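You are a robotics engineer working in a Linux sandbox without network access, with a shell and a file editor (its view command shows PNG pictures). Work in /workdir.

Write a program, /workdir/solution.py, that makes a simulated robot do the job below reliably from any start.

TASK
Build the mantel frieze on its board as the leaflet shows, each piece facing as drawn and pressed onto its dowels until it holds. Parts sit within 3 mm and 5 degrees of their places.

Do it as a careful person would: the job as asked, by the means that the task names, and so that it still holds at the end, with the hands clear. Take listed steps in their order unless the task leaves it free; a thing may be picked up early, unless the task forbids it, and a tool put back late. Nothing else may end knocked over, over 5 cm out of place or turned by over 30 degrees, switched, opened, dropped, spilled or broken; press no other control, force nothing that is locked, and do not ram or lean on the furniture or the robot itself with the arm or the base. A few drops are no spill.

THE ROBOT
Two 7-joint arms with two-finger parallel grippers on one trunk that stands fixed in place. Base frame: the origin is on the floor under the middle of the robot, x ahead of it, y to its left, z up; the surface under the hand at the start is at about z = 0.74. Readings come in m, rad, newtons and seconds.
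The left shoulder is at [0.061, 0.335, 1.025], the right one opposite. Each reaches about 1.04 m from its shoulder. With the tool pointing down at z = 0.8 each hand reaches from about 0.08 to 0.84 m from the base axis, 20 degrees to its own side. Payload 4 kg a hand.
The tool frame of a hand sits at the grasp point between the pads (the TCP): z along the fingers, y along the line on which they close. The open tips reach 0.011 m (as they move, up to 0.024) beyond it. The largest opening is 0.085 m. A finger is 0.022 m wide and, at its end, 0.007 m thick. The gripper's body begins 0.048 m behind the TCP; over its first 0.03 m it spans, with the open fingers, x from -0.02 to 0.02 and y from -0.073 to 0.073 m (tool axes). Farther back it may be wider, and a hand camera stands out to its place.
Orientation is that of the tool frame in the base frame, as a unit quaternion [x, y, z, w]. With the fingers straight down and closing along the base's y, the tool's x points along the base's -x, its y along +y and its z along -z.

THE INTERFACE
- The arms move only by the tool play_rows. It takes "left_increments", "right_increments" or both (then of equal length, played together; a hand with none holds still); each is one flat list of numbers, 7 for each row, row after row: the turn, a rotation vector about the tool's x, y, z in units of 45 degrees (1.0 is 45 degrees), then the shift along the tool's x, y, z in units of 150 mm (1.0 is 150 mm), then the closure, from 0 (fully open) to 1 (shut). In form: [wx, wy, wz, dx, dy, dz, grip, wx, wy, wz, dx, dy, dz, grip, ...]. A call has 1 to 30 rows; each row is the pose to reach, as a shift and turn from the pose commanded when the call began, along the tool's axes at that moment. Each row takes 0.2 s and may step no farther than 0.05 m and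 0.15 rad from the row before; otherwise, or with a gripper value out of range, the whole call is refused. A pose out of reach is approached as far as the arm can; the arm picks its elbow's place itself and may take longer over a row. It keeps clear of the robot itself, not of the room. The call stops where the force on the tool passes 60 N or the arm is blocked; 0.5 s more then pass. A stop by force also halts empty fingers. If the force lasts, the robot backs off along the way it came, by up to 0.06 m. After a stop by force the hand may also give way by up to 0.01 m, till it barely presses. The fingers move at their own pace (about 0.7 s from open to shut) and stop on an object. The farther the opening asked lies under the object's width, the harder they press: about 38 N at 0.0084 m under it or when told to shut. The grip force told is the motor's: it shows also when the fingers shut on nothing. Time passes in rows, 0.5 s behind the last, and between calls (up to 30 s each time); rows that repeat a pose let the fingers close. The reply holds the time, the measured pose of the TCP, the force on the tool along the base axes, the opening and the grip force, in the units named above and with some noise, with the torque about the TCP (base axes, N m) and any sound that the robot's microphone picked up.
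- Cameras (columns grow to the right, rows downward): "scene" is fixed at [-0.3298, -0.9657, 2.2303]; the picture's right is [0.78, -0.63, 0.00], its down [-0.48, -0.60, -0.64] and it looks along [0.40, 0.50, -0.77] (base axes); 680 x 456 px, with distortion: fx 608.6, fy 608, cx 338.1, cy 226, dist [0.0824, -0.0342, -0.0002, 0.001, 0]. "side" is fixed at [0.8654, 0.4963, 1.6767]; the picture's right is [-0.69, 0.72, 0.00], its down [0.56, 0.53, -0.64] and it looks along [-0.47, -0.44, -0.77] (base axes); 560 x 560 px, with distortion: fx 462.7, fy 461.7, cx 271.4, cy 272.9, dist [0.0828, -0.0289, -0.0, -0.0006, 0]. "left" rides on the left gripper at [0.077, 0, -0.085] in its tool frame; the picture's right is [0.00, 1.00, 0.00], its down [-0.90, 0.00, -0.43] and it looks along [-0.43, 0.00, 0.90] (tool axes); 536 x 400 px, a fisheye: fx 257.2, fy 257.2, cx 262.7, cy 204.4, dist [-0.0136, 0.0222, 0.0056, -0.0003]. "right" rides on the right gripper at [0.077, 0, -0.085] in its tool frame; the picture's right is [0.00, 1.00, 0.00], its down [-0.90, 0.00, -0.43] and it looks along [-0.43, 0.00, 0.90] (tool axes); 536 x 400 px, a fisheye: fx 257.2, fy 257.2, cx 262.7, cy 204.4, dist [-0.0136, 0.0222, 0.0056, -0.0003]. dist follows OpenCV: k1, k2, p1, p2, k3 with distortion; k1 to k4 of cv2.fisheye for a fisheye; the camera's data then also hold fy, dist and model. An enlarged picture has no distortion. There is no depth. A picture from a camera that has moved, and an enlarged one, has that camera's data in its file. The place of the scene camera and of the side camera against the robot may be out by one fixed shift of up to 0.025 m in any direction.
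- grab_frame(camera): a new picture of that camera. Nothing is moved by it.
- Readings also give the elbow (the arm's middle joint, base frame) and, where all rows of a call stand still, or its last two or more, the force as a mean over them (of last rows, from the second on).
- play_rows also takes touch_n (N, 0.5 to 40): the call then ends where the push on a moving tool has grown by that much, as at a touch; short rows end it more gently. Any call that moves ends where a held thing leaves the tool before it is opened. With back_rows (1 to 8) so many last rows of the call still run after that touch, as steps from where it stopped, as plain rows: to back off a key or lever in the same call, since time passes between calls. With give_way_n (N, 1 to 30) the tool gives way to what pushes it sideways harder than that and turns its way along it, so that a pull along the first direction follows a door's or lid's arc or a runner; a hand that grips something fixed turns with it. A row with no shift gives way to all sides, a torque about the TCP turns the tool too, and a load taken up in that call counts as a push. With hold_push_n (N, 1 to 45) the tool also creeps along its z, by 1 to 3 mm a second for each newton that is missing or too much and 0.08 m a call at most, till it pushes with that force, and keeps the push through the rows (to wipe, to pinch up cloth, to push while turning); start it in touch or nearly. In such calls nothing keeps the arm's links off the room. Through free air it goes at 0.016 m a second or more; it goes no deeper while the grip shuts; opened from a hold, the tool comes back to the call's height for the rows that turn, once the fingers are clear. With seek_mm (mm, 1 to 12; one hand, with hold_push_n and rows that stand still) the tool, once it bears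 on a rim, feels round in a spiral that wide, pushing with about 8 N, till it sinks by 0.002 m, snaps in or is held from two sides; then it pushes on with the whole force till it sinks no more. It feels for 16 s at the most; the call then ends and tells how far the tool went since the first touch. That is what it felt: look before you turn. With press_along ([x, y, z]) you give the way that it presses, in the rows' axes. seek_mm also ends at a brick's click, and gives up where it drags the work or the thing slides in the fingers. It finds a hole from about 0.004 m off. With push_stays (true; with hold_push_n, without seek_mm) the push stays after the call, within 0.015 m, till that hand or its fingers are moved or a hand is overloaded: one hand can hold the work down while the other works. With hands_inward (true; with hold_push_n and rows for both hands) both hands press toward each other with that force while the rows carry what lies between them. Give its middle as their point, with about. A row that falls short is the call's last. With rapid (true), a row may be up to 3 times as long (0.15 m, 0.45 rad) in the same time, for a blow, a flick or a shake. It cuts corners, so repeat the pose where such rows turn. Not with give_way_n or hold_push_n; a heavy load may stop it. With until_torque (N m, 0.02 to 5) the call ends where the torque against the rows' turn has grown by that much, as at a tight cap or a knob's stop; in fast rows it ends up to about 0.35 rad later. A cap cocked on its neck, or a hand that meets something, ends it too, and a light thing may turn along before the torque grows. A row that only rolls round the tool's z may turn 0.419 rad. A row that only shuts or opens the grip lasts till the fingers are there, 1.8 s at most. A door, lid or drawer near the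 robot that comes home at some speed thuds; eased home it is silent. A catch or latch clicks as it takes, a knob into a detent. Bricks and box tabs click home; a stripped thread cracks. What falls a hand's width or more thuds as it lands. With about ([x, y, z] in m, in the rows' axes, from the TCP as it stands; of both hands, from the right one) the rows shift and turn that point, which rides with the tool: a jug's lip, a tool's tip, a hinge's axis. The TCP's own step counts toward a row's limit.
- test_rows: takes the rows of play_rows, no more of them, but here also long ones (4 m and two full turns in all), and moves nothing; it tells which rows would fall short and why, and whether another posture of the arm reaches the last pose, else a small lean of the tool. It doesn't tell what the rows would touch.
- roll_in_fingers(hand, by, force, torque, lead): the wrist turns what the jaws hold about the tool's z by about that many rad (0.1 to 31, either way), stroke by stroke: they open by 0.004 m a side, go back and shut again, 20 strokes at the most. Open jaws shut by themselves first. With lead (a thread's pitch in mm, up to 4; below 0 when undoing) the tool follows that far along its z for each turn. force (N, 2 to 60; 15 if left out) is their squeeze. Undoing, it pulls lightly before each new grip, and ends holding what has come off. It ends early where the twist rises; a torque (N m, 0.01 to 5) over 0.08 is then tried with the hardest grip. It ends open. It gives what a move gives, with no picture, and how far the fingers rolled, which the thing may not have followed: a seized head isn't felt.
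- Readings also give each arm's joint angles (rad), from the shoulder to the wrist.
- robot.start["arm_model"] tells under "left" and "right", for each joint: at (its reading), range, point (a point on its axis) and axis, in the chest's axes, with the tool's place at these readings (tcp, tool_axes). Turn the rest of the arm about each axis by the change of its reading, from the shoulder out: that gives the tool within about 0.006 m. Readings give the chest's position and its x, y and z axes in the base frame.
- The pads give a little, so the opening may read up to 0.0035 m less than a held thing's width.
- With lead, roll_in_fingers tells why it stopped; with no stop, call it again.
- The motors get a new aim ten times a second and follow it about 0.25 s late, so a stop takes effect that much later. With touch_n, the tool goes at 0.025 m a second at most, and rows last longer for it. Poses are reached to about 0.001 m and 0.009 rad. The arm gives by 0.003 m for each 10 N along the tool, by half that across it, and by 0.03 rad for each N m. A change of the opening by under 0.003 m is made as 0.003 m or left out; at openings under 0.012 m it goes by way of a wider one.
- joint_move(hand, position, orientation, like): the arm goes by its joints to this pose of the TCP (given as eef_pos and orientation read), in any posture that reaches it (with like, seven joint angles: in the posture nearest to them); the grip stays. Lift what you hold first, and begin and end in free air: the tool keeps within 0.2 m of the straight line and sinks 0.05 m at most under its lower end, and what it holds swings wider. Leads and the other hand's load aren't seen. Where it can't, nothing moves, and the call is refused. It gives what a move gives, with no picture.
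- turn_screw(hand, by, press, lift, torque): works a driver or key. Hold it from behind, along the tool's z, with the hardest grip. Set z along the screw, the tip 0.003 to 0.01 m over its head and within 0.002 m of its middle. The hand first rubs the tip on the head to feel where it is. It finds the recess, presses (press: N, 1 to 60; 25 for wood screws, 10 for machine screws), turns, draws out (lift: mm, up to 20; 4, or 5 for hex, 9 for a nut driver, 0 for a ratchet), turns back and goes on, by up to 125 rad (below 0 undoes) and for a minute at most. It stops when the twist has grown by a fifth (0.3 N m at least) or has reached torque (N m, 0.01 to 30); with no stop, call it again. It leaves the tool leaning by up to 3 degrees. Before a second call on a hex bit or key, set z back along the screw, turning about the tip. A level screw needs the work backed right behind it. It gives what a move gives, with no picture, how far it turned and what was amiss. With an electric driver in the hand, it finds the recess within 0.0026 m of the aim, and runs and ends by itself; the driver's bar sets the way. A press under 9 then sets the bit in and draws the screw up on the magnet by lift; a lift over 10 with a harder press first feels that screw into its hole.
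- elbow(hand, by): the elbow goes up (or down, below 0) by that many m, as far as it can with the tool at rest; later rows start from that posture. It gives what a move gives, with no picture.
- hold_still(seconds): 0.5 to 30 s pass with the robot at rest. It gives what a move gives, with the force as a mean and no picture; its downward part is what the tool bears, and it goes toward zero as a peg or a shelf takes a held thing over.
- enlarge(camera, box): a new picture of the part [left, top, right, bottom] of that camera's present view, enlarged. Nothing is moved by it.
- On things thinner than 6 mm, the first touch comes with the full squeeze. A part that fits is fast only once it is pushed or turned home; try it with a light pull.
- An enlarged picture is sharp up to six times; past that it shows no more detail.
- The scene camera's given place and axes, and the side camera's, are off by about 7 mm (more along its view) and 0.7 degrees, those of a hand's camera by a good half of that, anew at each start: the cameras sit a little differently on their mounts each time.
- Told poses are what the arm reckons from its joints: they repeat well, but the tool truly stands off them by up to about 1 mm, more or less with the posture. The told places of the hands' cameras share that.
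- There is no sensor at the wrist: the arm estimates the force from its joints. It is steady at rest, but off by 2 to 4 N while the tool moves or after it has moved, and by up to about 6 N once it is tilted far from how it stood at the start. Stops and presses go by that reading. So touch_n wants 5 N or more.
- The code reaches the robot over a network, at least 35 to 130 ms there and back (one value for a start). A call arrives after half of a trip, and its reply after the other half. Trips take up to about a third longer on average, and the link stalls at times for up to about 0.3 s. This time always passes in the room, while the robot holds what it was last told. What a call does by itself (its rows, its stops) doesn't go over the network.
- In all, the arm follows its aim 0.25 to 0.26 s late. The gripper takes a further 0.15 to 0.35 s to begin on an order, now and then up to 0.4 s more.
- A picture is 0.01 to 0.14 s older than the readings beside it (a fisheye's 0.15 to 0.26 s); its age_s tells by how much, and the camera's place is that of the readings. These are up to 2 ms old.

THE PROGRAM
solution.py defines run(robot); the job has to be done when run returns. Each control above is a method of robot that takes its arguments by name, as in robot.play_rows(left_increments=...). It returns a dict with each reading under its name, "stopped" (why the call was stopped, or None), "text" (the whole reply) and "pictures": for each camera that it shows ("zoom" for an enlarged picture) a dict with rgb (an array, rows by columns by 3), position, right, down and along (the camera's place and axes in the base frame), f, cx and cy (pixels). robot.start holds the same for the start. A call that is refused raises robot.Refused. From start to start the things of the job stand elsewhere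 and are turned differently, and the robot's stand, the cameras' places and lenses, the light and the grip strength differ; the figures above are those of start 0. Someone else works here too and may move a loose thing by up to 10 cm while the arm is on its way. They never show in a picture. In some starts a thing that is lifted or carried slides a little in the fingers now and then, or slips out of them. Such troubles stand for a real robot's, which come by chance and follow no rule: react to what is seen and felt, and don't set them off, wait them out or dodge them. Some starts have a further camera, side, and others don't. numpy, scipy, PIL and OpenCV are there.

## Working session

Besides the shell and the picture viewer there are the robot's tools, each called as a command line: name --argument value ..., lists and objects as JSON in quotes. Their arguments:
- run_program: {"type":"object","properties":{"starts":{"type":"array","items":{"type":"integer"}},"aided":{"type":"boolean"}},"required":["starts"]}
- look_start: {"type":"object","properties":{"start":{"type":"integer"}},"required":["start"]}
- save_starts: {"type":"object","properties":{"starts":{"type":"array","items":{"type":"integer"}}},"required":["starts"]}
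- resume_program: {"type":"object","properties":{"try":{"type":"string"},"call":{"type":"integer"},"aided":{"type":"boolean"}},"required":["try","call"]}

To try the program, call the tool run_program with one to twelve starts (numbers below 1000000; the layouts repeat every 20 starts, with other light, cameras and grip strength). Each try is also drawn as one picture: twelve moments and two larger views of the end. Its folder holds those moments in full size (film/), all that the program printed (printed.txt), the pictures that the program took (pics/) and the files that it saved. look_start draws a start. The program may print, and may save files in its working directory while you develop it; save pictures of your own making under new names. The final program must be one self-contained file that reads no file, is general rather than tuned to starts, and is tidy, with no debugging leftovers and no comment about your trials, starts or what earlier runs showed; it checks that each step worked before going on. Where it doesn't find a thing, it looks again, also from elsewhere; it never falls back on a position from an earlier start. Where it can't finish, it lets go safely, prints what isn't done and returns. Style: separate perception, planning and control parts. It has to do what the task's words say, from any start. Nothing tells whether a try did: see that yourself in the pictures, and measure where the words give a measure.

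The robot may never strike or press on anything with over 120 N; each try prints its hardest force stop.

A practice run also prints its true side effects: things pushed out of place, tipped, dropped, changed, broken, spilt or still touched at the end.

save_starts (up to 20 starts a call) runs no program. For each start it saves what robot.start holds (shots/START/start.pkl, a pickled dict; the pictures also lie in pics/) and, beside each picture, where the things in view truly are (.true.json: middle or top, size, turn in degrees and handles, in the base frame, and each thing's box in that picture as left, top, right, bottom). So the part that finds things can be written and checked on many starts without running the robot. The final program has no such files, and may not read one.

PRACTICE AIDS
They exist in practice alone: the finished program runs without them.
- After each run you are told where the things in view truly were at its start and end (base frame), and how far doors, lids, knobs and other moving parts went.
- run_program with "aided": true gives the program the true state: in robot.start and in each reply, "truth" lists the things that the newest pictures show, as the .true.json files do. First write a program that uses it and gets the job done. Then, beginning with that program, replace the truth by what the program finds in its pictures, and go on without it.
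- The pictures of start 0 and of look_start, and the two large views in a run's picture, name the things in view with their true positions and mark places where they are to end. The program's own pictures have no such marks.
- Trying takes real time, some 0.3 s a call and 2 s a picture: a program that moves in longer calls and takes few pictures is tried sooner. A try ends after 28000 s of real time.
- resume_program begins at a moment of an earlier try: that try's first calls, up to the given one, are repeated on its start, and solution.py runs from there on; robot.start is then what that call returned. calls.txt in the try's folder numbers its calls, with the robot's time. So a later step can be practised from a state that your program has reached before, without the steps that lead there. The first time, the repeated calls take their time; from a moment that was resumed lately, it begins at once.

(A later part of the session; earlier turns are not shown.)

run_program --starts '[80,81,82,83,84,85,86,87,88,89,90,91]'

```text
start 80: the program ran to its end; ended at 1395 s after 751 calls; force stops 0; side effects: none; picture: runs/044_start80/film.png
truly, at the start (base frame, m): grooved block middle [0.431, 0.452, 0.748], turned 136.0 degrees; grooved block middle [0.504, 0.3, 0.748], turned -140.0 degrees; grooved block middle [0.604, 0.337, 0.748], turned 129.0 degrees; grooved block middle [0.641, 0.247, 0.748], turned 71.0 degrees; round rosette middle [0.4, 0.275, 0.747], turned -64.0 degrees; round rosette middle [0.327, 0.229, 0.747], turned 8.0 degrees; round rosette middle [0.354, 0.353, 0.747], turned -95.0 degrees; dark flat band middle [0.314, -0.102, 0.751], turned -86.0 degrees; toothed strip middle [0.403, -0.549, 0.748], turned -167.0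 degrees; toothed strip middle [0.606, -0.428, 0.748], turned 157.0 degrees; toothed strip middle [0.514, -0.381, 0.748], turned 69.0 degrees; toothed strip middle [0.509, -0.468, 0.748], turned 102.0 degrees; rounded moulding middle [0.364, -0.044, 0.753], turned -89.0 degrees; tall block middle [0.71, -0.381, 0.747], turned 68.0 degrees; tall block middle [0.415, -0.344, 0.747], turned 162.0 degrees; tall block middle [0.403, -0.448, 0.747], turned -140.0 degrees
truly, at the end (base frame, m): grooved block middle [0.552, -0.23, 0.767], turned -90.0 degrees; grooved block middle [0.552, 0.01, 0.767], turned -90.0 degrees; grooved block middle [0.552, 0.13, 0.767], turned -90.0 degrees; grooved block middle [0.552, -0.11, 0.767], turned -90.0 degrees; round rosette middle [0.552, 0.07, 0.765], turned -62.0 degrees; round rosette middle [0.552, -0.17, 0.765], turned -23.0 degrees; round rosette middle [0.552, -0.05, 0.765], turned -128.0 degrees; dark flat band middle [0.509, -0.051, 0.769], turned -90.0 degrees; toothed strip middle [0.49, -0.231, 0.766], turned -90.0 degrees; toothed strip middle [0.49, -0.111, 0.766], turned -90.0 degrees; toothed strip middle [0.49, 0.129, 0.766], turned -90.0 degrees; toothed strip middle [0.49, 0.009, 0.766], turned -90.0 degrees; rounded moulding middle [0.595, -0.05, 0.771], turned -90.0 degrees; tall block middle [0.611, -0.23, 0.775], turned 90.0 degrees; tall block middle [0.611, 0.01, 0.775], turned -90.0 degrees; tall block middle [0.611, 0.13, 0.775], turned 90.0 degrees
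952s END 18 hold; ['4314141', (348, 'toothed strip is not where it was'), (688, 'redo -1')] slides [153] stuck [160, 571, 685]

start 81: the program ran to its end; ended at 1340 s after 718 calls; force stops 0; side effects: none; picture: runs/044_start81/film.png
truly, at the start (base frame, m): grooved block middle [0.501, 0.645, 0.748], turned -91.0 degrees; grooved block middle [0.55, 0.392, 0.748], turned -90.0 degrees; grooved block middle [0.738, 0.544, 0.748], turned 102.0 degrees; grooved block middle [0.745, 0.384, 0.748], turned -132.0 degrees; round rosette middle [0.409, 0.365, 0.747], turned 1.0 degrees; round rosette middle [0.654, 0.441, 0.747], turned -125.0 degrees; round rosette middle [0.6, 0.576, 0.747], turned 9.0 degrees; dark flat band middle [0.36, 0.075, 0.751], turned -89.0 degrees; toothed strip middle [0.581, -0.319, 0.748], turned 64.0 degrees; toothed strip middle [0.7, -0.191, 0.748], turned -123.0 degrees; toothed strip middle [0.427, -0.397, 0.748], turned -28.0 degrees; toothed strip middle [0.631, -0.171, 0.748], turned 6.0 degrees; rounded moulding middle [0.408, 0.08, 0.753], turned -91.0 degrees; tall block middle [0.574, -0.157, 0.747], turned -105.0 degrees; tall block middle [0.511, -0.21, 0.747], turned 176.0 degrees; tall block middle [0.503, -0.365, 0.747], turned 48.0 degrees
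truly, at the end (base frame, m): grooved block middle [0.602, -0.081, 0.767], turned -90.0 degrees; grooved block middle [0.602, 0.279, 0.767], turned -90.0 degrees; grooved block middle [0.602, 0.039, 0.767], turned -90.0 degrees; grooved block middle [0.602, 0.159, 0.767], turned -90.0 degrees; round rosette middle [0.602, -0.021, 0.765], turned 16.0 degrees; round rosette middle [0.602, 0.099, 0.765], turned -156.0 degrees; round rosette middle [0.602, 0.219, 0.765], turned -22.0 degrees; dark flat band middle [0.559, 0.099, 0.769], turned -90.0 degrees; toothed strip middle [0.54, 0.159, 0.766], turned -90.0 degrees; toothed strip middle [0.54, 0.039, 0.766], turned -90.0 degrees; toothed strip middle [0.54, 0.279, 0.766], turned -90.0 degrees; toothed strip middle [0.54, -0.081, 0.766], turned -90.0 degrees; rounded moulding middle [0.646, 0.099, 0.771], turned -90.0 degrees; tall block middle [0.661, -0.081, 0.775], turned -90.0 degrees; tall block middle [0.661, 0.279, 0.775], turned -90.0 degrees; tall block middle [0.661, 0.159, 0.775], turned -90.0 degrees
891s END 18 hold; ['4324041', (178, 'fingers did not close on rosette as they should')] slides [257] stuck [333, 420]

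start 82: the program ran to its end; ended at 1316 s after 712 calls; force stops 0; side effects: none; picture: runs/044_start82/film.png
truly, at the start (base frame, m): grooved block middle [0.692, 0.363, 0.748], turned -139.0 degrees; grooved block middle [0.546, 0.347, 0.748], turned -10.0 degrees; grooved block middle [0.453, 0.288, 0.748], turned -7.0 degrees; grooved block middle [0.642, 0.472, 0.748], turned 165.0 degrees; round rosette middle [0.373, 0.219, 0.747], turned 49.0 degrees; round rosette middle [0.391, 0.413, 0.747], turned 83.0 degrees; round rosette middle [0.634, 0.225, 0.747], turned 132.0 degrees; dark flat band middle [0.323, -0.085, 0.751], turned -91.0 degrees; toothed strip middle [0.625, -0.543, 0.748], turned -124.0 degrees; toothed strip middle [0.356, -0.415, 0.748], turned 88.0 degrees; toothed strip middle [0.314, -0.432, 0.748], turned 88.0 degrees; toothed strip middle [0.741, -0.344, 0.748], turned 142.0 degrees; rounded moulding middle [0.366, -0.05, 0.753], turned -90.0 degrees; tall block middle [0.497, -0.477, 0.747], turned 38.0 degrees; tall block middle [0.424, -0.366, 0.747], turned 152.0 degrees; tall block middle [0.394, -0.493, 0.747], turned 76.0 degrees
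truly, at the end (base frame, m): grooved block middle [0.551, 0.13, 0.767], turned -90.0 degrees; grooved block middle [0.552, 0.01, 0.767], turned -90.0 degrees; grooved block middle [0.552, -0.11, 0.767], turned -90.0 degrees; grooved block middle [0.552, -0.23, 0.767], turned -90.0 degrees; round rosette middle [0.552, -0.17, 0.765], turned 20.0 degrees; round rosette middle [0.551, 0.07, 0.765], turned 55.0 degrees; round rosette middle [0.552, -0.05, 0.765], turned 99.0 degrees; dark flat band middle [0.509, -0.05, 0.769], turned -90.0 degrees; toothed strip middle [0.49, -0.23, 0.766], turned -90.0 degrees; toothed strip middle [0.49, 0.01, 0.766], turned -90.0 degrees; toothed strip middle [0.49, 0.13, 0.766], turned -90.0 degrees; toothed strip middle [0.49, -0.11, 0.766], turned -90.0 degrees; rounded moulding middle [0.595, -0.05, 0.771], turned -90.0 degrees; tall block middle [0.611, -0.23, 0.775], turned 90.0 degrees; tall block middle [0.611, 0.01, 0.775], turned -90.0 degrees; tall block middle [0.611, -0.11, 0.775], turned -90.0 degrees
908s END 18 hold; ['4314141', (92, 'grooved block slipped out'), (374, 'toothed strip is not where it was')] slides [417] stuck [396]

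start 83: the program ran to its end; ended at 1313 s after 684 calls; force stops 0; side effects: none; picture: runs/044_start83/film.png
truly, at the start (base frame, m): grooved block middle [0.594, 0.531, 0.748], turned 18.0 degrees; grooved block middle [0.371, 0.387, 0.748], turned 169.0 degrees; grooved block middle [0.487, 0.384, 0.748], turned -69.0 degrees; grooved block middle [0.704, 0.41, 0.748], turned -107.0 degrees; round rosette middle [0.291, 0.392, 0.747], turned -36.0 degrees; round rosette middle [0.438, 0.586, 0.747], turned 177.0 degrees; round rosette middle [0.358, 0.517, 0.747], turned 130.0 degrees; dark flat band middle [0.26, 0.061, 0.751], turned -90.0 degrees; toothed strip middle [0.632, -0.22, 0.748], turned -41.0 degrees; toothed strip middle [0.244, -0.187, 0.748], turned 179.0 degrees; toothed strip middle [0.264, -0.293, 0.748], turned -177.0 degrees; toothed strip middle [0.557, -0.407, 0.748], turned 96.0 degrees; rounded moulding middle [0.302, 0.026, 0.753], turned -90.0 degrees; tall block middle [0.442, -0.279, 0.747], turned -125.0 degrees; tall block middle [0.351, -0.276, 0.747], turned 174.0 degrees; tall block middle [0.348, -0.361, 0.747], turned 138.0 degrees
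truly, at the end (base frame, m): grooved block middle [0.502, -0.13, 0.767], turned -90.0 degrees; grooved block middle [0.502, 0.11, 0.767], turned -90.0 degrees; grooved block middle [0.502, 0.23, 0.767], turned -90.0 degrees; grooved block middle [0.502, -0.01, 0.767], turned -90.0 degrees; round rosette middle [0.502, -0.07, 0.765], turned -44.0 degrees; round rosette middle [0.502, 0.05, 0.765], turned 115.0 degrees; round rosette middle [0.502, 0.17, 0.765], turned 104.0 degrees; dark flat band middle [0.459, 0.05, 0.769], turned -90.0 degrees; toothed strip middle [0.44, -0.13, 0.766], turned -89.0 degrees; toothed strip middle [0.44, 0.23, 0.766], turned -90.0 degrees; toothed strip middle [0.44, 0.11, 0.766], turned -90.0 degrees; toothed strip middle [0.44, -0.01, 0.766], turned -90.0 degrees; rounded moulding middle [0.546, 0.05, 0.771], turned -90.0 degrees; tall block middle [0.561, -0.13, 0.775], turned -90.0 degrees; tall block middle [0.561, 0.23, 0.775], turned -90.0 degrees; tall block middle [0.561, 0.11, 0.775], turned -90.0 degrees
870s END 18 hold; ['4314141'] slides [616] stuck [158, 216, 248, 291, 326, 358, 407, 504]

start 84: the program ran to its end; ended at 1441 s after 751 calls; force stops 0; side effects: none; picture: runs/044_start84/film.png
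truly, at the start (base frame, m): grooved block middle [0.343, 0.519, 0.748], turned 97.0 degrees; grooved block middle [0.445, 0.338, 0.748], turned -151.0 degrees; grooved block middle [0.463, 0.498, 0.748], turned 151.0 degrees; grooved block middle [0.689, 0.288, 0.748], turned -66.0 degrees; round rosette middle [0.332, 0.282, 0.747], turned 106.0 degrees; round rosette middle [0.559, 0.33, 0.747], turned 1.0 degrees; round rosette middle [0.634, 0.453, 0.747], turned -140.0 degrees; dark flat band middle [0.306, 0.012, 0.751], turned -87.0 degrees; toothed strip middle [0.386, -0.387, 0.748], turned 137.0 degrees; toothed strip middle [0.566, -0.321, 0.748], turned 69.0 degrees; toothed strip middle [0.366, -0.501, 0.748], turned -167.0 degrees; toothed strip middle [0.667, -0.296, 0.748], turned -27.0 degrees; rounded moulding middle [0.363, -0.001, 0.753], turned -90.0 degrees; tall block middle [0.481, -0.356, 0.747], turned -144.0 degrees; tall block middle [0.356, -0.306, 0.747], turned 105.0 degrees; tall block middle [0.573, -0.447, 0.747], turned 60.0 degrees
truly, at the end (base frame, m): grooved block middle [0.552, -0.06, 0.767], turned -90.0 degrees; grooved block middle [0.552, 0.18, 0.767], turned -90.0 degrees; grooved block middle [0.552, 0.06, 0.767], turned -90.0 degrees; grooved block middle [0.552, -0.18, 0.767], turned -90.0 degrees; round rosette middle [0.552, -0.12, 0.765], turned 76.0 degrees; round rosette middle [0.552, 0.0, 0.765], turned -26.0 degrees; round rosette middle [0.552, 0.12, 0.765], turned -165.0 degrees; dark flat band middle [0.509, 0.0, 0.769], turned -90.0 degrees; toothed strip middle [0.49, 0.18, 0.766], turned -90.0 degrees; toothed strip middle [0.49, -0.06, 0.766], turned -90.0 degrees; toothed strip middle [0.49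, 0.06, 0.766], turned -90.0 degrees; toothed strip middle [0.49, -0.18, 0.766], turned -90.0 degrees; rounded moulding middle [0.595, 0.0, 0.771], turned -90.0 degrees; tall block middle [0.611, -0.18, 0.775], turned -90.0 degrees; tall block middle [0.611, 0.18, 0.775], turned -90.0 degrees; tall block middle [0.611, 0.06, 0.775], turned -90.0 degrees
983s END 18 hold; ['4314141', (120, 'grooved block slipped out'), (302, 'dark band slipped out')] slides [91, 177] stuck [243, 336]

start 85: the program ran to its end; ended at 1423 s after 797 calls; force stops 0; side effects: none; picture: runs/044_start85/film.png
truly, at the start (base frame, m): grooved block middle [0.747, 0.282, 0.748], turned -104.0 degrees; grooved block middle [0.397, 0.438, 0.748], turned 137.0 degrees; grooved block middle [0.44, 0.294, 0.748], turned -109.0 degrees; grooved block middle [0.547, 0.474, 0.748], turned 141.0 degrees; round rosette middle [0.283, 0.28, 0.747], turned -55.0 degrees; round rosette middle [0.3, 0.365, 0.747], turned 135.0 degrees; round rosette middle [0.707, 0.4, 0.747], turned 140.0 degrees; dark flat band middle [0.332, -0.018, 0.751], turned -90.0 degrees; toothed strip middle [0.375, -0.262, 0.748], turned 103.0 degrees; toothed strip middle [0.509, -0.332, 0.748], turned -89.0 degrees; toothed strip middle [0.562, -0.365, 0.748], turned 167.0 degrees; toothed strip middle [0.414, -0.497, 0.748], turned -168.0 degrees; rounded moulding middle [0.366, 0.0, 0.753], turned -90.0 degrees; tall block middle [0.489, -0.474, 0.747], turned -69.0 degrees; tall block middle [0.334, -0.336, 0.747], turned 133.0 degrees; tall block middle [0.718, -0.4, 0.747], turned 177.0 degrees
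truly, at the end (base frame, m): grooved block middle [0.552, -0.18, 0.767], turned -90.0 degrees; grooved block middle [0.552, 0.06, 0.767], turned -90.0 degrees; grooved block middle [0.552, 0.18, 0.767], turned -90.0 degrees; grooved block middle [0.552, -0.06, 0.767], turned -90.0 degrees; round rosette middle [0.552, -0.12, 0.765], turned -81.0 degrees; round rosette middle [0.552, 0.0, 0.765], turned 107.0 degrees; round rosette middle [0.552, 0.12, 0.765], turned 114.0 degrees; dark flat band middle [0.509, 0.0, 0.769], turned -90.0 degrees; toothed strip middle [0.49, 0.18, 0.766], turned -90.0 degrees; toothed strip middle [0.49, -0.18, 0.766], turned -90.0 degrees; toothed strip middle [0.49, 0.06, 0.766], turned -90.0 degrees; toothed strip middle [0.49, -0.06, 0.766], turned -90.0 degrees; rounded moulding middle [0.595, -0.001, 0.771], turned -90.0 degrees; tall block middle [0.611, -0.181, 0.775], turned 90.0 degrees; tall block middle [0.611, -0.061, 0.775], turned -90.0 degrees; tall block middle [0.611, 0.059, 0.775], turned -90.0 degrees
966s END 18 hold; ['4314141', (87, 'grooved block is not where it was'), (339, 'redo -0'), (694, 'tall block slipped out')] slides [290, 464, 578, 593, 653] stuck [336, 342, 553, 615]

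start 86: the program ran to its end; ended at 1566 s after 846 calls; force stops 0; side effects: none; picture: runs/044_start86/film.png
truly, at the start (base frame, m): grooved block middle [0.528, 0.33, 0.748], turned -139.0 degrees; grooved block middle [0.648, 0.505, 0.748], turned 135.0 degrees; grooved block middle [0.809, 0.377, 0.748], turned -166.0 degrees; grooved block middle [0.705, 0.317, 0.748], turned 173.0 degrees; round rosette middle [0.618, 0.294, 0.747], turned -11.0 degrees; round rosette middle [0.811, 0.468, 0.747], turned 114.0 degrees; round rosette middle [0.546, 0.467, 0.747], turned -111.0 degrees; dark flat band middle [0.454, 0.006, 0.751], turned -93.0 degrees; toothed strip middle [0.507, -0.426, 0.748], turned -173.0 degrees; toothed strip middle [0.876, -0.381, 0.748], turned -19.0 degrees; toothed strip middle [0.699, -0.305, 0.748], turned 57.0 degrees; toothed strip middle [0.478, -0.381, 0.748], turned -169.0 degrees; rounded moulding middle [0.503, 0.021, 0.753], turned -91.0 degrees; tall block middle [0.619, -0.394, 0.747], turned 152.0 degrees; tall block middle [0.832, -0.287, 0.747], turned -102.0 degrees; tall block middle [0.495, -0.313, 0.747], turned -9.0 degrees
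truly, at the end (base frame, m): grooved block middle [0.702, 0.179, 0.767], turned -90.0 degrees; grooved block middle [0.702, -0.181, 0.767], turned -90.0 degrees; grooved block middle [0.702, -0.061, 0.767], turned -90.0 degrees; grooved block middle [0.702, 0.059, 0.767], turned -90.0 degrees; round rosette middle [0.702, 0.119, 0.765], turned -14.0 degrees; round rosette middle [0.702, -0.121, 0.765], turned 58.0 degrees; round rosette middle [0.702, -0.001, 0.765], turned -135.0 degrees; dark flat band middle [0.659, -0.001, 0.769], turned -90.0 degrees; toothed strip middle [0.64, -0.181, 0.766], turned -90.0 degrees; toothed strip middle [0.64, 0.179, 0.766], turned -90.0 degrees; toothed strip middle [0.64, 0.059, 0.766], turned -90.0 degrees; toothed strip middle [0.64, -0.061, 0.766], turned -90.0 degrees; rounded moulding middle [0.746, -0.001, 0.771], turned -90.0 degrees; tall block middle [0.761, -0.061, 0.775], turned -90.0 degrees; tall block middle [0.761, 0.059, 0.775], turned -90.0 degrees; tall block middle [0.761, -0.181, 0.775], turned -90.0 degrees
1018s END 18 hold; [(28, 'board was not found'), '4315131', (406, 'toothed strip is not where it was'), (564, 'tall block is not where it was'), (652, 'redo -0'), (780, 'redo 0')] slides [531] stuck [251, 282, 649, 655, 777]

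start 87: the program ran to its end; ended at 1314 s after 730 calls; force stops 0; side effects: none; picture: runs/044_start87/film.png
truly, at the start (base frame, m): grooved block middle [0.484, 0.317, 0.748], turned 136.0 degrees; grooved block middle [0.624, 0.32, 0.748], turned 17.0 degrees; grooved block middle [0.572, 0.432, 0.748], turned -154.0 degrees; grooved block middle [0.286, 0.494, 0.748], turned 154.0 degrees; round rosette middle [0.286, 0.344, 0.747], turned 163.0 degrees; round rosette middle [0.401, 0.451, 0.747], turned 132.0 degrees; round rosette middle [0.398, 0.343, 0.747], turned -77.0 degrees; dark flat band middle [0.261, -0.025, 0.751], turned -90.0 degrees; toothed strip middle [0.421, -0.437, 0.748], turned 19.0 degrees; toothed strip middle [0.479, -0.296, 0.748], turned 22.0 degrees; toothed strip middle [0.572, -0.419, 0.748], turned 15.0 degrees; toothed strip middle [0.407, -0.297, 0.748], turned -118.0 degrees; rounded moulding middle [0.314, -0.032, 0.753], turned -90.0 degrees; tall block middle [0.34, -0.342, 0.747], turned -103.0 degrees; tall block middle [0.714, -0.309, 0.747], turned -19.0 degrees; tall block middle [0.589, -0.29, 0.747], turned -6.0 degrees
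truly, at the end (base frame, m): grooved block middle [0.502, 0.181, 0.767], turned -90.0 degrees; grooved block middle [0.502, -0.179, 0.767], turned -90.0 degrees; grooved block middle [0.502, 0.061, 0.767], turned -90.0 degrees; grooved block middle [0.502, -0.059, 0.767], turned -90.0 degrees; round rosette middle [0.502, 0.001, 0.765], turned 134.0 degrees; round rosette middle [0.502, 0.121, 0.765], turned 103.0 degrees; round rosette middle [0.502, -0.119, 0.765], turned -104.0 degrees; dark flat band middle [0.459, 0.001, 0.769], turned -90.0 degrees; toothed strip middle [0.44, -0.059, 0.766], turned -90.0 degrees; toothed strip middle [0.44, -0.179, 0.766], turned -90.0 degrees; toothed strip middle [0.44, 0.061, 0.766], turned -90.0 degrees; toothed strip middle [0.44, 0.181, 0.766], turned -90.0 degrees; rounded moulding middle [0.546, 0.001, 0.771], turned -90.0 degrees; tall block middle [0.561, 0.061, 0.775], turned -90.0 degrees; tall block middle [0.561, -0.179, 0.775], turned 90.0 degrees; tall block middle [0.561, -0.059, 0.775], turned -90.0 degrees
914s END 18 hold; ['4314141', (145, 'grooved block is not where it was')] slides [466, 563, 607] stuck [348, 377, 405]

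start 88: the program ran to its end; ended at 1433 s after 766 calls; force stops 0; side effects: none; picture: runs/044_start88/film.png
truly, at the start (base frame, m): grooved block middle [0.595, 0.401, 0.748], turned -24.0 degrees; grooved block middle [0.429, 0.41, 0.748], turned -48.0 degrees; grooved block middle [0.65, 0.495, 0.748], turned 106.0 degrees; grooved block middle [0.709, 0.393, 0.748], turned -57.0 degrees; round rosette middle [0.484, 0.613, 0.747], turned -94.0 degrees; round rosette middle [0.408, 0.598, 0.747], turned 118.0 degrees; round rosette middle [0.754, 0.612, 0.747], turned 84.0 degrees; dark flat band middle [0.422, 0.104, 0.751], turned -91.0 degrees; toothed strip middle [0.494, -0.249, 0.748], turned -139.0 degrees; toothed strip middle [0.426, -0.301, 0.748], turned 177.0 degrees; toothed strip middle [0.523, -0.339, 0.748], turned 139.0 degrees; toothed strip middle [0.689, -0.213, 0.748], turned -145.0 degrees; rounded moulding middle [0.464, 0.102, 0.753], turned -92.0 degrees; tall block middle [0.614, -0.343, 0.747], turned 3.0 degrees; tall block middle [0.867, -0.1, 0.747], turned 167.0 degrees; tall block middle [0.559, -0.178, 0.747], turned -72.0 degrees
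truly, at the end (base frame, m): grooved block middle [0.652, 0.04, 0.767], turned -90.0 degrees; grooved block middle [0.652, -0.08, 0.767], turned -90.0 degrees; grooved block middle [0.652, 0.16, 0.767], turned -90.0 degrees; grooved block middle [0.652, 0.28, 0.767], turned -90.0 degrees; round rosette middle [0.652, 0.1, 0.765], turned -159.0 degrees; round rosette middle [0.652, 0.22, 0.765], turned 88.0 degrees; round rosette middle [0.652, -0.02, 0.765], turned -7.0 degrees; dark flat band middle [0.609, 0.1, 0.769], turned -90.0 degrees; toothed strip middle [0.59, 0.04, 0.766], turned -90.0 degrees; toothed strip middle [0.59, -0.08, 0.766], turned -90.0 degrees; toothed strip middle [0.59, 0.16, 0.766], turned -90.0 degrees; toothed strip middle [0.59, 0.28, 0.766], turned -90.0 degrees; rounded moulding middle [0.696, 0.1, 0.771], turned -90.0 degrees; tall block middle [0.711, -0.08, 0.775], turned -90.0 degrees; tall block middle [0.711, 0.04, 0.775], turned -90.0 degrees; tall block middle [0.711, 0.16, 0.775], turned -90.0 degrees
923s END 18 hold; ['4324041', (542, 'redo -0'), (645, 'redo -0')] slides [619] stuck [221, 539, 545, 642]

start 89: the program ran to its end; ended at 1854 s after 925 calls; force stops 0; side effects: none; picture: runs/044_start89/film.png
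truly, at the start (base frame, m): grooved block middle [0.595, 0.34, 0.748], turned 112.0 degrees; grooved block middle [0.583, 0.433, 0.748], turned 143.0 degrees; grooved block middle [0.413, 0.421, 0.748], turned -8.0 degrees; grooved block middle [0.689, 0.473, 0.748], turned -14.0 degrees; round rosette middle [0.333, 0.374, 0.747], turned -123.0 degrees; round rosette middle [0.438, 0.547, 0.747], turned 95.0 degrees; round rosette middle [0.333, 0.551, 0.747], turned 125.0 degrees; dark flat band middle [0.329, 0.05, 0.751], turned -88.0 degrees; toothed strip middle [0.404, -0.35, 0.748], turned 116.0 degrees; toothed strip middle [0.62, -0.365, 0.748], turned -88.0 degrees; toothed strip middle [0.505, -0.342, 0.748], turned 119.0 degrees; toothed strip middle [0.306, -0.304, 0.748], turned 22.0 degrees; rounded moulding middle [0.378, 0.066, 0.753], turned -90.0 degrees; tall block middle [0.444, -0.248, 0.747], turned -90.0 degrees; tall block middle [0.636, -0.264, 0.747], turned 90.0 degrees; tall block middle [0.351, -0.23, 0.747], turned 72.0 degrees
truly, at the end (base frame, m): grooved block middle [0.551, -0.13, 0.767], turned -90.0 degrees; grooved block middle [0.551, 0.23, 0.767], turned -90.0 degrees; grooved block middle [0.551, 0.11, 0.767], turned -90.0 degrees; grooved block middle [0.551, -0.01, 0.767], turned -90.0 degrees; round rosette middle [0.551, 0.05, 0.765], turned 179.0 degrees; round rosette middle [0.551, 0.17, 0.765], turned 67.0 degrees; round rosette middle [0.551, -0.07, 0.765], turned 75.0 degrees; dark flat band middle [0.509, 0.05, 0.769], turned -90.0 degrees; toothed strip middle [0.49, 0.11, 0.766], turned -90.0 degrees; toothed strip middle [0.49, 0.23, 0.766], turned -90.0 degrees; toothed strip middle [0.49, -0.01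, 0.766], turned -90.0 degrees; toothed strip middle [0.49, -0.13, 0.766], turned -90.0 degrees; rounded moulding middle [0.595, 0.05, 0.771], turned -90.0 degrees; tall block middle [0.611, 0.23, 0.775], turned -90.0 degrees; tall block middle [0.611, 0.11, 0.775], turned -90.0 degrees; tall block middle [0.611, -0.01, 0.775], turned 90.0 degrees
1319s END 18 hold; ['4314141', (95, 'grooved block slipped out'), (106, 'grooved block is not where it was'), (309, 'dark band slipped out'), (461, 'toothed strip slipped out'), (504, 'redo -0'), (642, 'tall block does not lie in fingers as it should'), (794, 'tall block slipped out')] slides [184, 478, 578, 636, 639, 642, 812, 899] stuck [419, 501, 508]

start 90: the program ran to its end; ended at 1590 s after 866 calls; force stops 0; side effects: none; picture: runs/044_start90/film.png
truly, at the start (base frame, m): grooved block middle [0.798, 0.355, 0.748], turned 97.0 degrees; grooved block middle [0.462, 0.475, 0.748], turned -83.0 degrees; grooved block middle [0.601, 0.29, 0.748], turned -65.0 degrees; grooved block middle [0.735, 0.253, 0.748], turned 56.0 degrees; round rosette middle [0.473, 0.255, 0.747], turned -31.0 degrees; round rosette middle [0.495, 0.367, 0.747], turned 47.0 degrees; round rosette middle [0.65, 0.458, 0.747], turned -85.0 degrees; dark flat band middle [0.41, -0.04, 0.751], turned -88.0 degrees; toothed strip middle [0.835, -0.316, 0.748], turned 95.0 degrees; toothed strip middle [0.663, -0.459, 0.748], turned 174.0 degrees; toothed strip middle [0.439, -0.363, 0.748], turned 88.0 degrees; toothed strip middle [0.501, -0.455, 0.748], turned 127.0 degrees; rounded moulding middle [0.456, -0.103, 0.753], turned -91.0 degrees; tall block middle [0.668, -0.385, 0.747], turned -3.0 degrees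; tall block middle [0.516, -0.322, 0.747], turned -44.0 degrees; tall block middle [0.58, -0.411, 0.747], turned 133.0 degrees
truly, at the end (base frame, m): grooved block middle [0.652, -0.111, 0.767], turned -90.0 degrees; grooved block middle [0.652, -0.231, 0.767], turned -90.0 degrees; grooved block middle [0.652, 0.009, 0.767], turned -90.0 degrees; grooved block middle [0.652, 0.129, 0.767], turned -90.0 degrees; round rosette middle [0.652, -0.051, 0.765], turned -58.0 degrees; round rosette middle [0.652, 0.069, 0.765], turned 14.0 degrees; round rosette middle [0.652, -0.171, 0.765], turned -116.0 degrees; dark flat band middle [0.609, -0.05, 0.769], turned -90.0 degrees; toothed strip middle [0.59, 0.13, 0.766], turned -90.0 degrees; toothed strip middle [0.59, -0.23, 0.766], turned -90.0 degrees; toothed strip middle [0.59, 0.01, 0.766], turned -90.0 degrees; toothed strip middle [0.59, -0.11, 0.766], turned -90.0 degrees; rounded moulding middle [0.696, -0.051, 0.771], turned -90.0 degrees; tall block middle [0.711, 0.009, 0.775], turned -90.0 degrees; tall block middle [0.711, -0.231, 0.775], turned 90.0 degrees; tall block middle [0.711, -0.111, 0.775], turned -90.0 degrees
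1139s END 18 hold; ['4324041', (58, 'grooved block is not where it was'), (73, 'grooved block slipped out'), (102, 'redo 0'), (157, 'grooved block slipped out'), (493, 'redo -0'), (522, 'rounded moulding slipped out'), (569, 'redo -0'), (765, 'tall block slipped out')] slides [637] stuck [99, 490, 564]

start 91: the program ran to its end; ended at 1375 s after 752 calls; force stops 0; side effects: none; picture: runs/044_start91/film.png
truly, at the start (base frame, m): grooved block middle [0.394, 0.506, 0.748], turned 54.0 degrees; grooved block middle [0.491, 0.285, 0.748], turned 118.0 degrees; grooved block middle [0.843, 0.28, 0.748], turned -3.0 degrees; grooved block middle [0.728, 0.441, 0.748], turned -179.0 degrees; round rosette middle [0.532, 0.465, 0.747], turned -150.0 degrees; round rosette middle [0.47, 0.365, 0.747], turned 88.0 degrees; round rosette middle [0.377, 0.335, 0.747], turned 80.0 degrees; dark flat band middle [0.386, 0.024, 0.751], turned 90.0 degrees; toothed strip middle [0.649, -0.371, 0.748], turned 86.0 degrees; toothed strip middle [0.61, -0.294, 0.748], turned 140.0 degrees; toothed strip middle [0.549, -0.375, 0.748], turned 133.0 degrees; toothed strip middle [0.722, -0.369, 0.748], turned -118.0 degrees; rounded moulding middle [0.416, 0.0, 0.753], turned -90.0 degrees; tall block middle [0.706, -0.262, 0.747], turned 42.0 degrees; tall block middle [0.836, -0.325, 0.747], turned 24.0 degrees; tall block middle [0.423, -0.516, 0.747], turned 89.0 degrees
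truly, at the end (base frame, m): grooved block middle [0.602, -0.06, 0.767], turned -90.0 degrees; grooved block middle [0.602, 0.18, 0.767], turned -90.0 degrees; grooved block middle [0.602, -0.18, 0.767], turned -90.0 degrees; grooved block middle [0.602, 0.06, 0.767], turned -90.0 degrees; round rosette middle [0.602, 0.12, 0.765], turned 179.0 degrees; round rosette middle [0.602, 0.0, 0.765], turned 55.0 degrees; round rosette middle [0.602, -0.12, 0.765], turned 54.0 degrees; dark flat band middle [0.559, 0.0, 0.769], turned 90.0 degrees; toothed strip middle [0.54, -0.06, 0.766], turned -90.0 degrees; toothed strip middle [0.54, 0.06, 0.766], turned -90.0 degrees; toothed strip middle [0.54, 0.18, 0.766], turned -90.0 degrees; toothed strip middle [0.54, -0.18, 0.766], turned -90.0 degrees; rounded moulding middle [0.646, 0.0, 0.771], turned -90.0 degrees; tall block middle [0.661, -0.06, 0.775], turned -90.0 degrees; tall block middle [0.661, -0.18, 0.775], turned 90.0 degrees; tall block middle [0.661, 0.18, 0.775], turned 90.0 degrees
949s END 18 hold; ['4314141', (266, 'drag'), (342, 'toothed strip is not where it was')] slides [] stuck [70, 209, 302, 591]
```

```bash
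cd /workdir; ls; wc -l src/*; cat build.sh mk.sh seg.sh
```

```text
__pycache__
ba.py
ba2.py
build.sh
data
dev.py
dims.py
dims2.py
e1.py
e2.py
e3.py
e4.py
e5.py
e6.py
e7.py
e8.py
ed1.py
hooks.py
hv.py
mk.sh
mont.py
pics
pr.sh
runs
rv.py
seg.sh
shots
sol_021.py
solution.py
src
src_bak1
src_bak2
src_bak3
src_bak4
st.py
start0
sub.py
sv.py
t1.py
t10.py
t11.py
t12.py
t13.py
t14.py
t15.py
t16.py
t17.py
t18.py
t19.py
t2.py
t20.py
t21.py
t22.py
t23.py
t24.py
t25.py
t26.py
t27.py
t28.py
t29.py
t3.py
t30.py
t31.py
t32.py
t33.py
t34.py
t35.py
t36.py
t37.py
t38.py
t39.py
t4.py
t40.py
t41.py
t42.py
t43.py
t44.py
t45.py
t46.py
t47.py
t48.py
t49.py
t5.py
t6.py
t7.py
t8.py
t9.py
top.py
v
xl2.py
xl3.py
xlib.py
    20 src/00_head.py
   196 src/10_geometry.py
   206 src/20_parts.py
    99 src/25_scene.py
   131 src/30_fit.py
    78 src/32_board.py
    29 src/34_calibrate.py
   108 src/36_survey.py
   189 src/38_pieces.py
   208 src/39_fallen.py
   116 src/39z_track.py
   105 src/40_reach.py
   450 src/45_plan.py
   132 src/60_control.py
   647 src/70_job.py
  2714 total
#!/bin/bash
# build.sh [extra files]: concatenates the sources
cd /workdir; cat src/*.py "$@" > solution.py; python3 -m py_compile solution.py
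#!/bin/bash
# mk.sh [run call] : development build; OPT="DROPS=0.5;STOP=4" sets options
cd /workdir
if [ -n "$1" ]; then echo "RESUME=('$1',$2)" > /tmp/resume.py; else echo > /tmp/resume.py; fi
echo "$OPT" >> /tmp/resume.py
./build.sh hooks.py /tmp/resume.py
#!/bin/bash
# seg.sh run from to
f=/workdir/runs/$1/log.txt; [ -f $f ] || f=/workdir/runs/$1/printed.txt
grep -v '^ *$' $f | awk -F'[][ ]' -v a=$2 -v b=$3 '$2>=a && $2<=b' | cut -c1-${4:-230}
```

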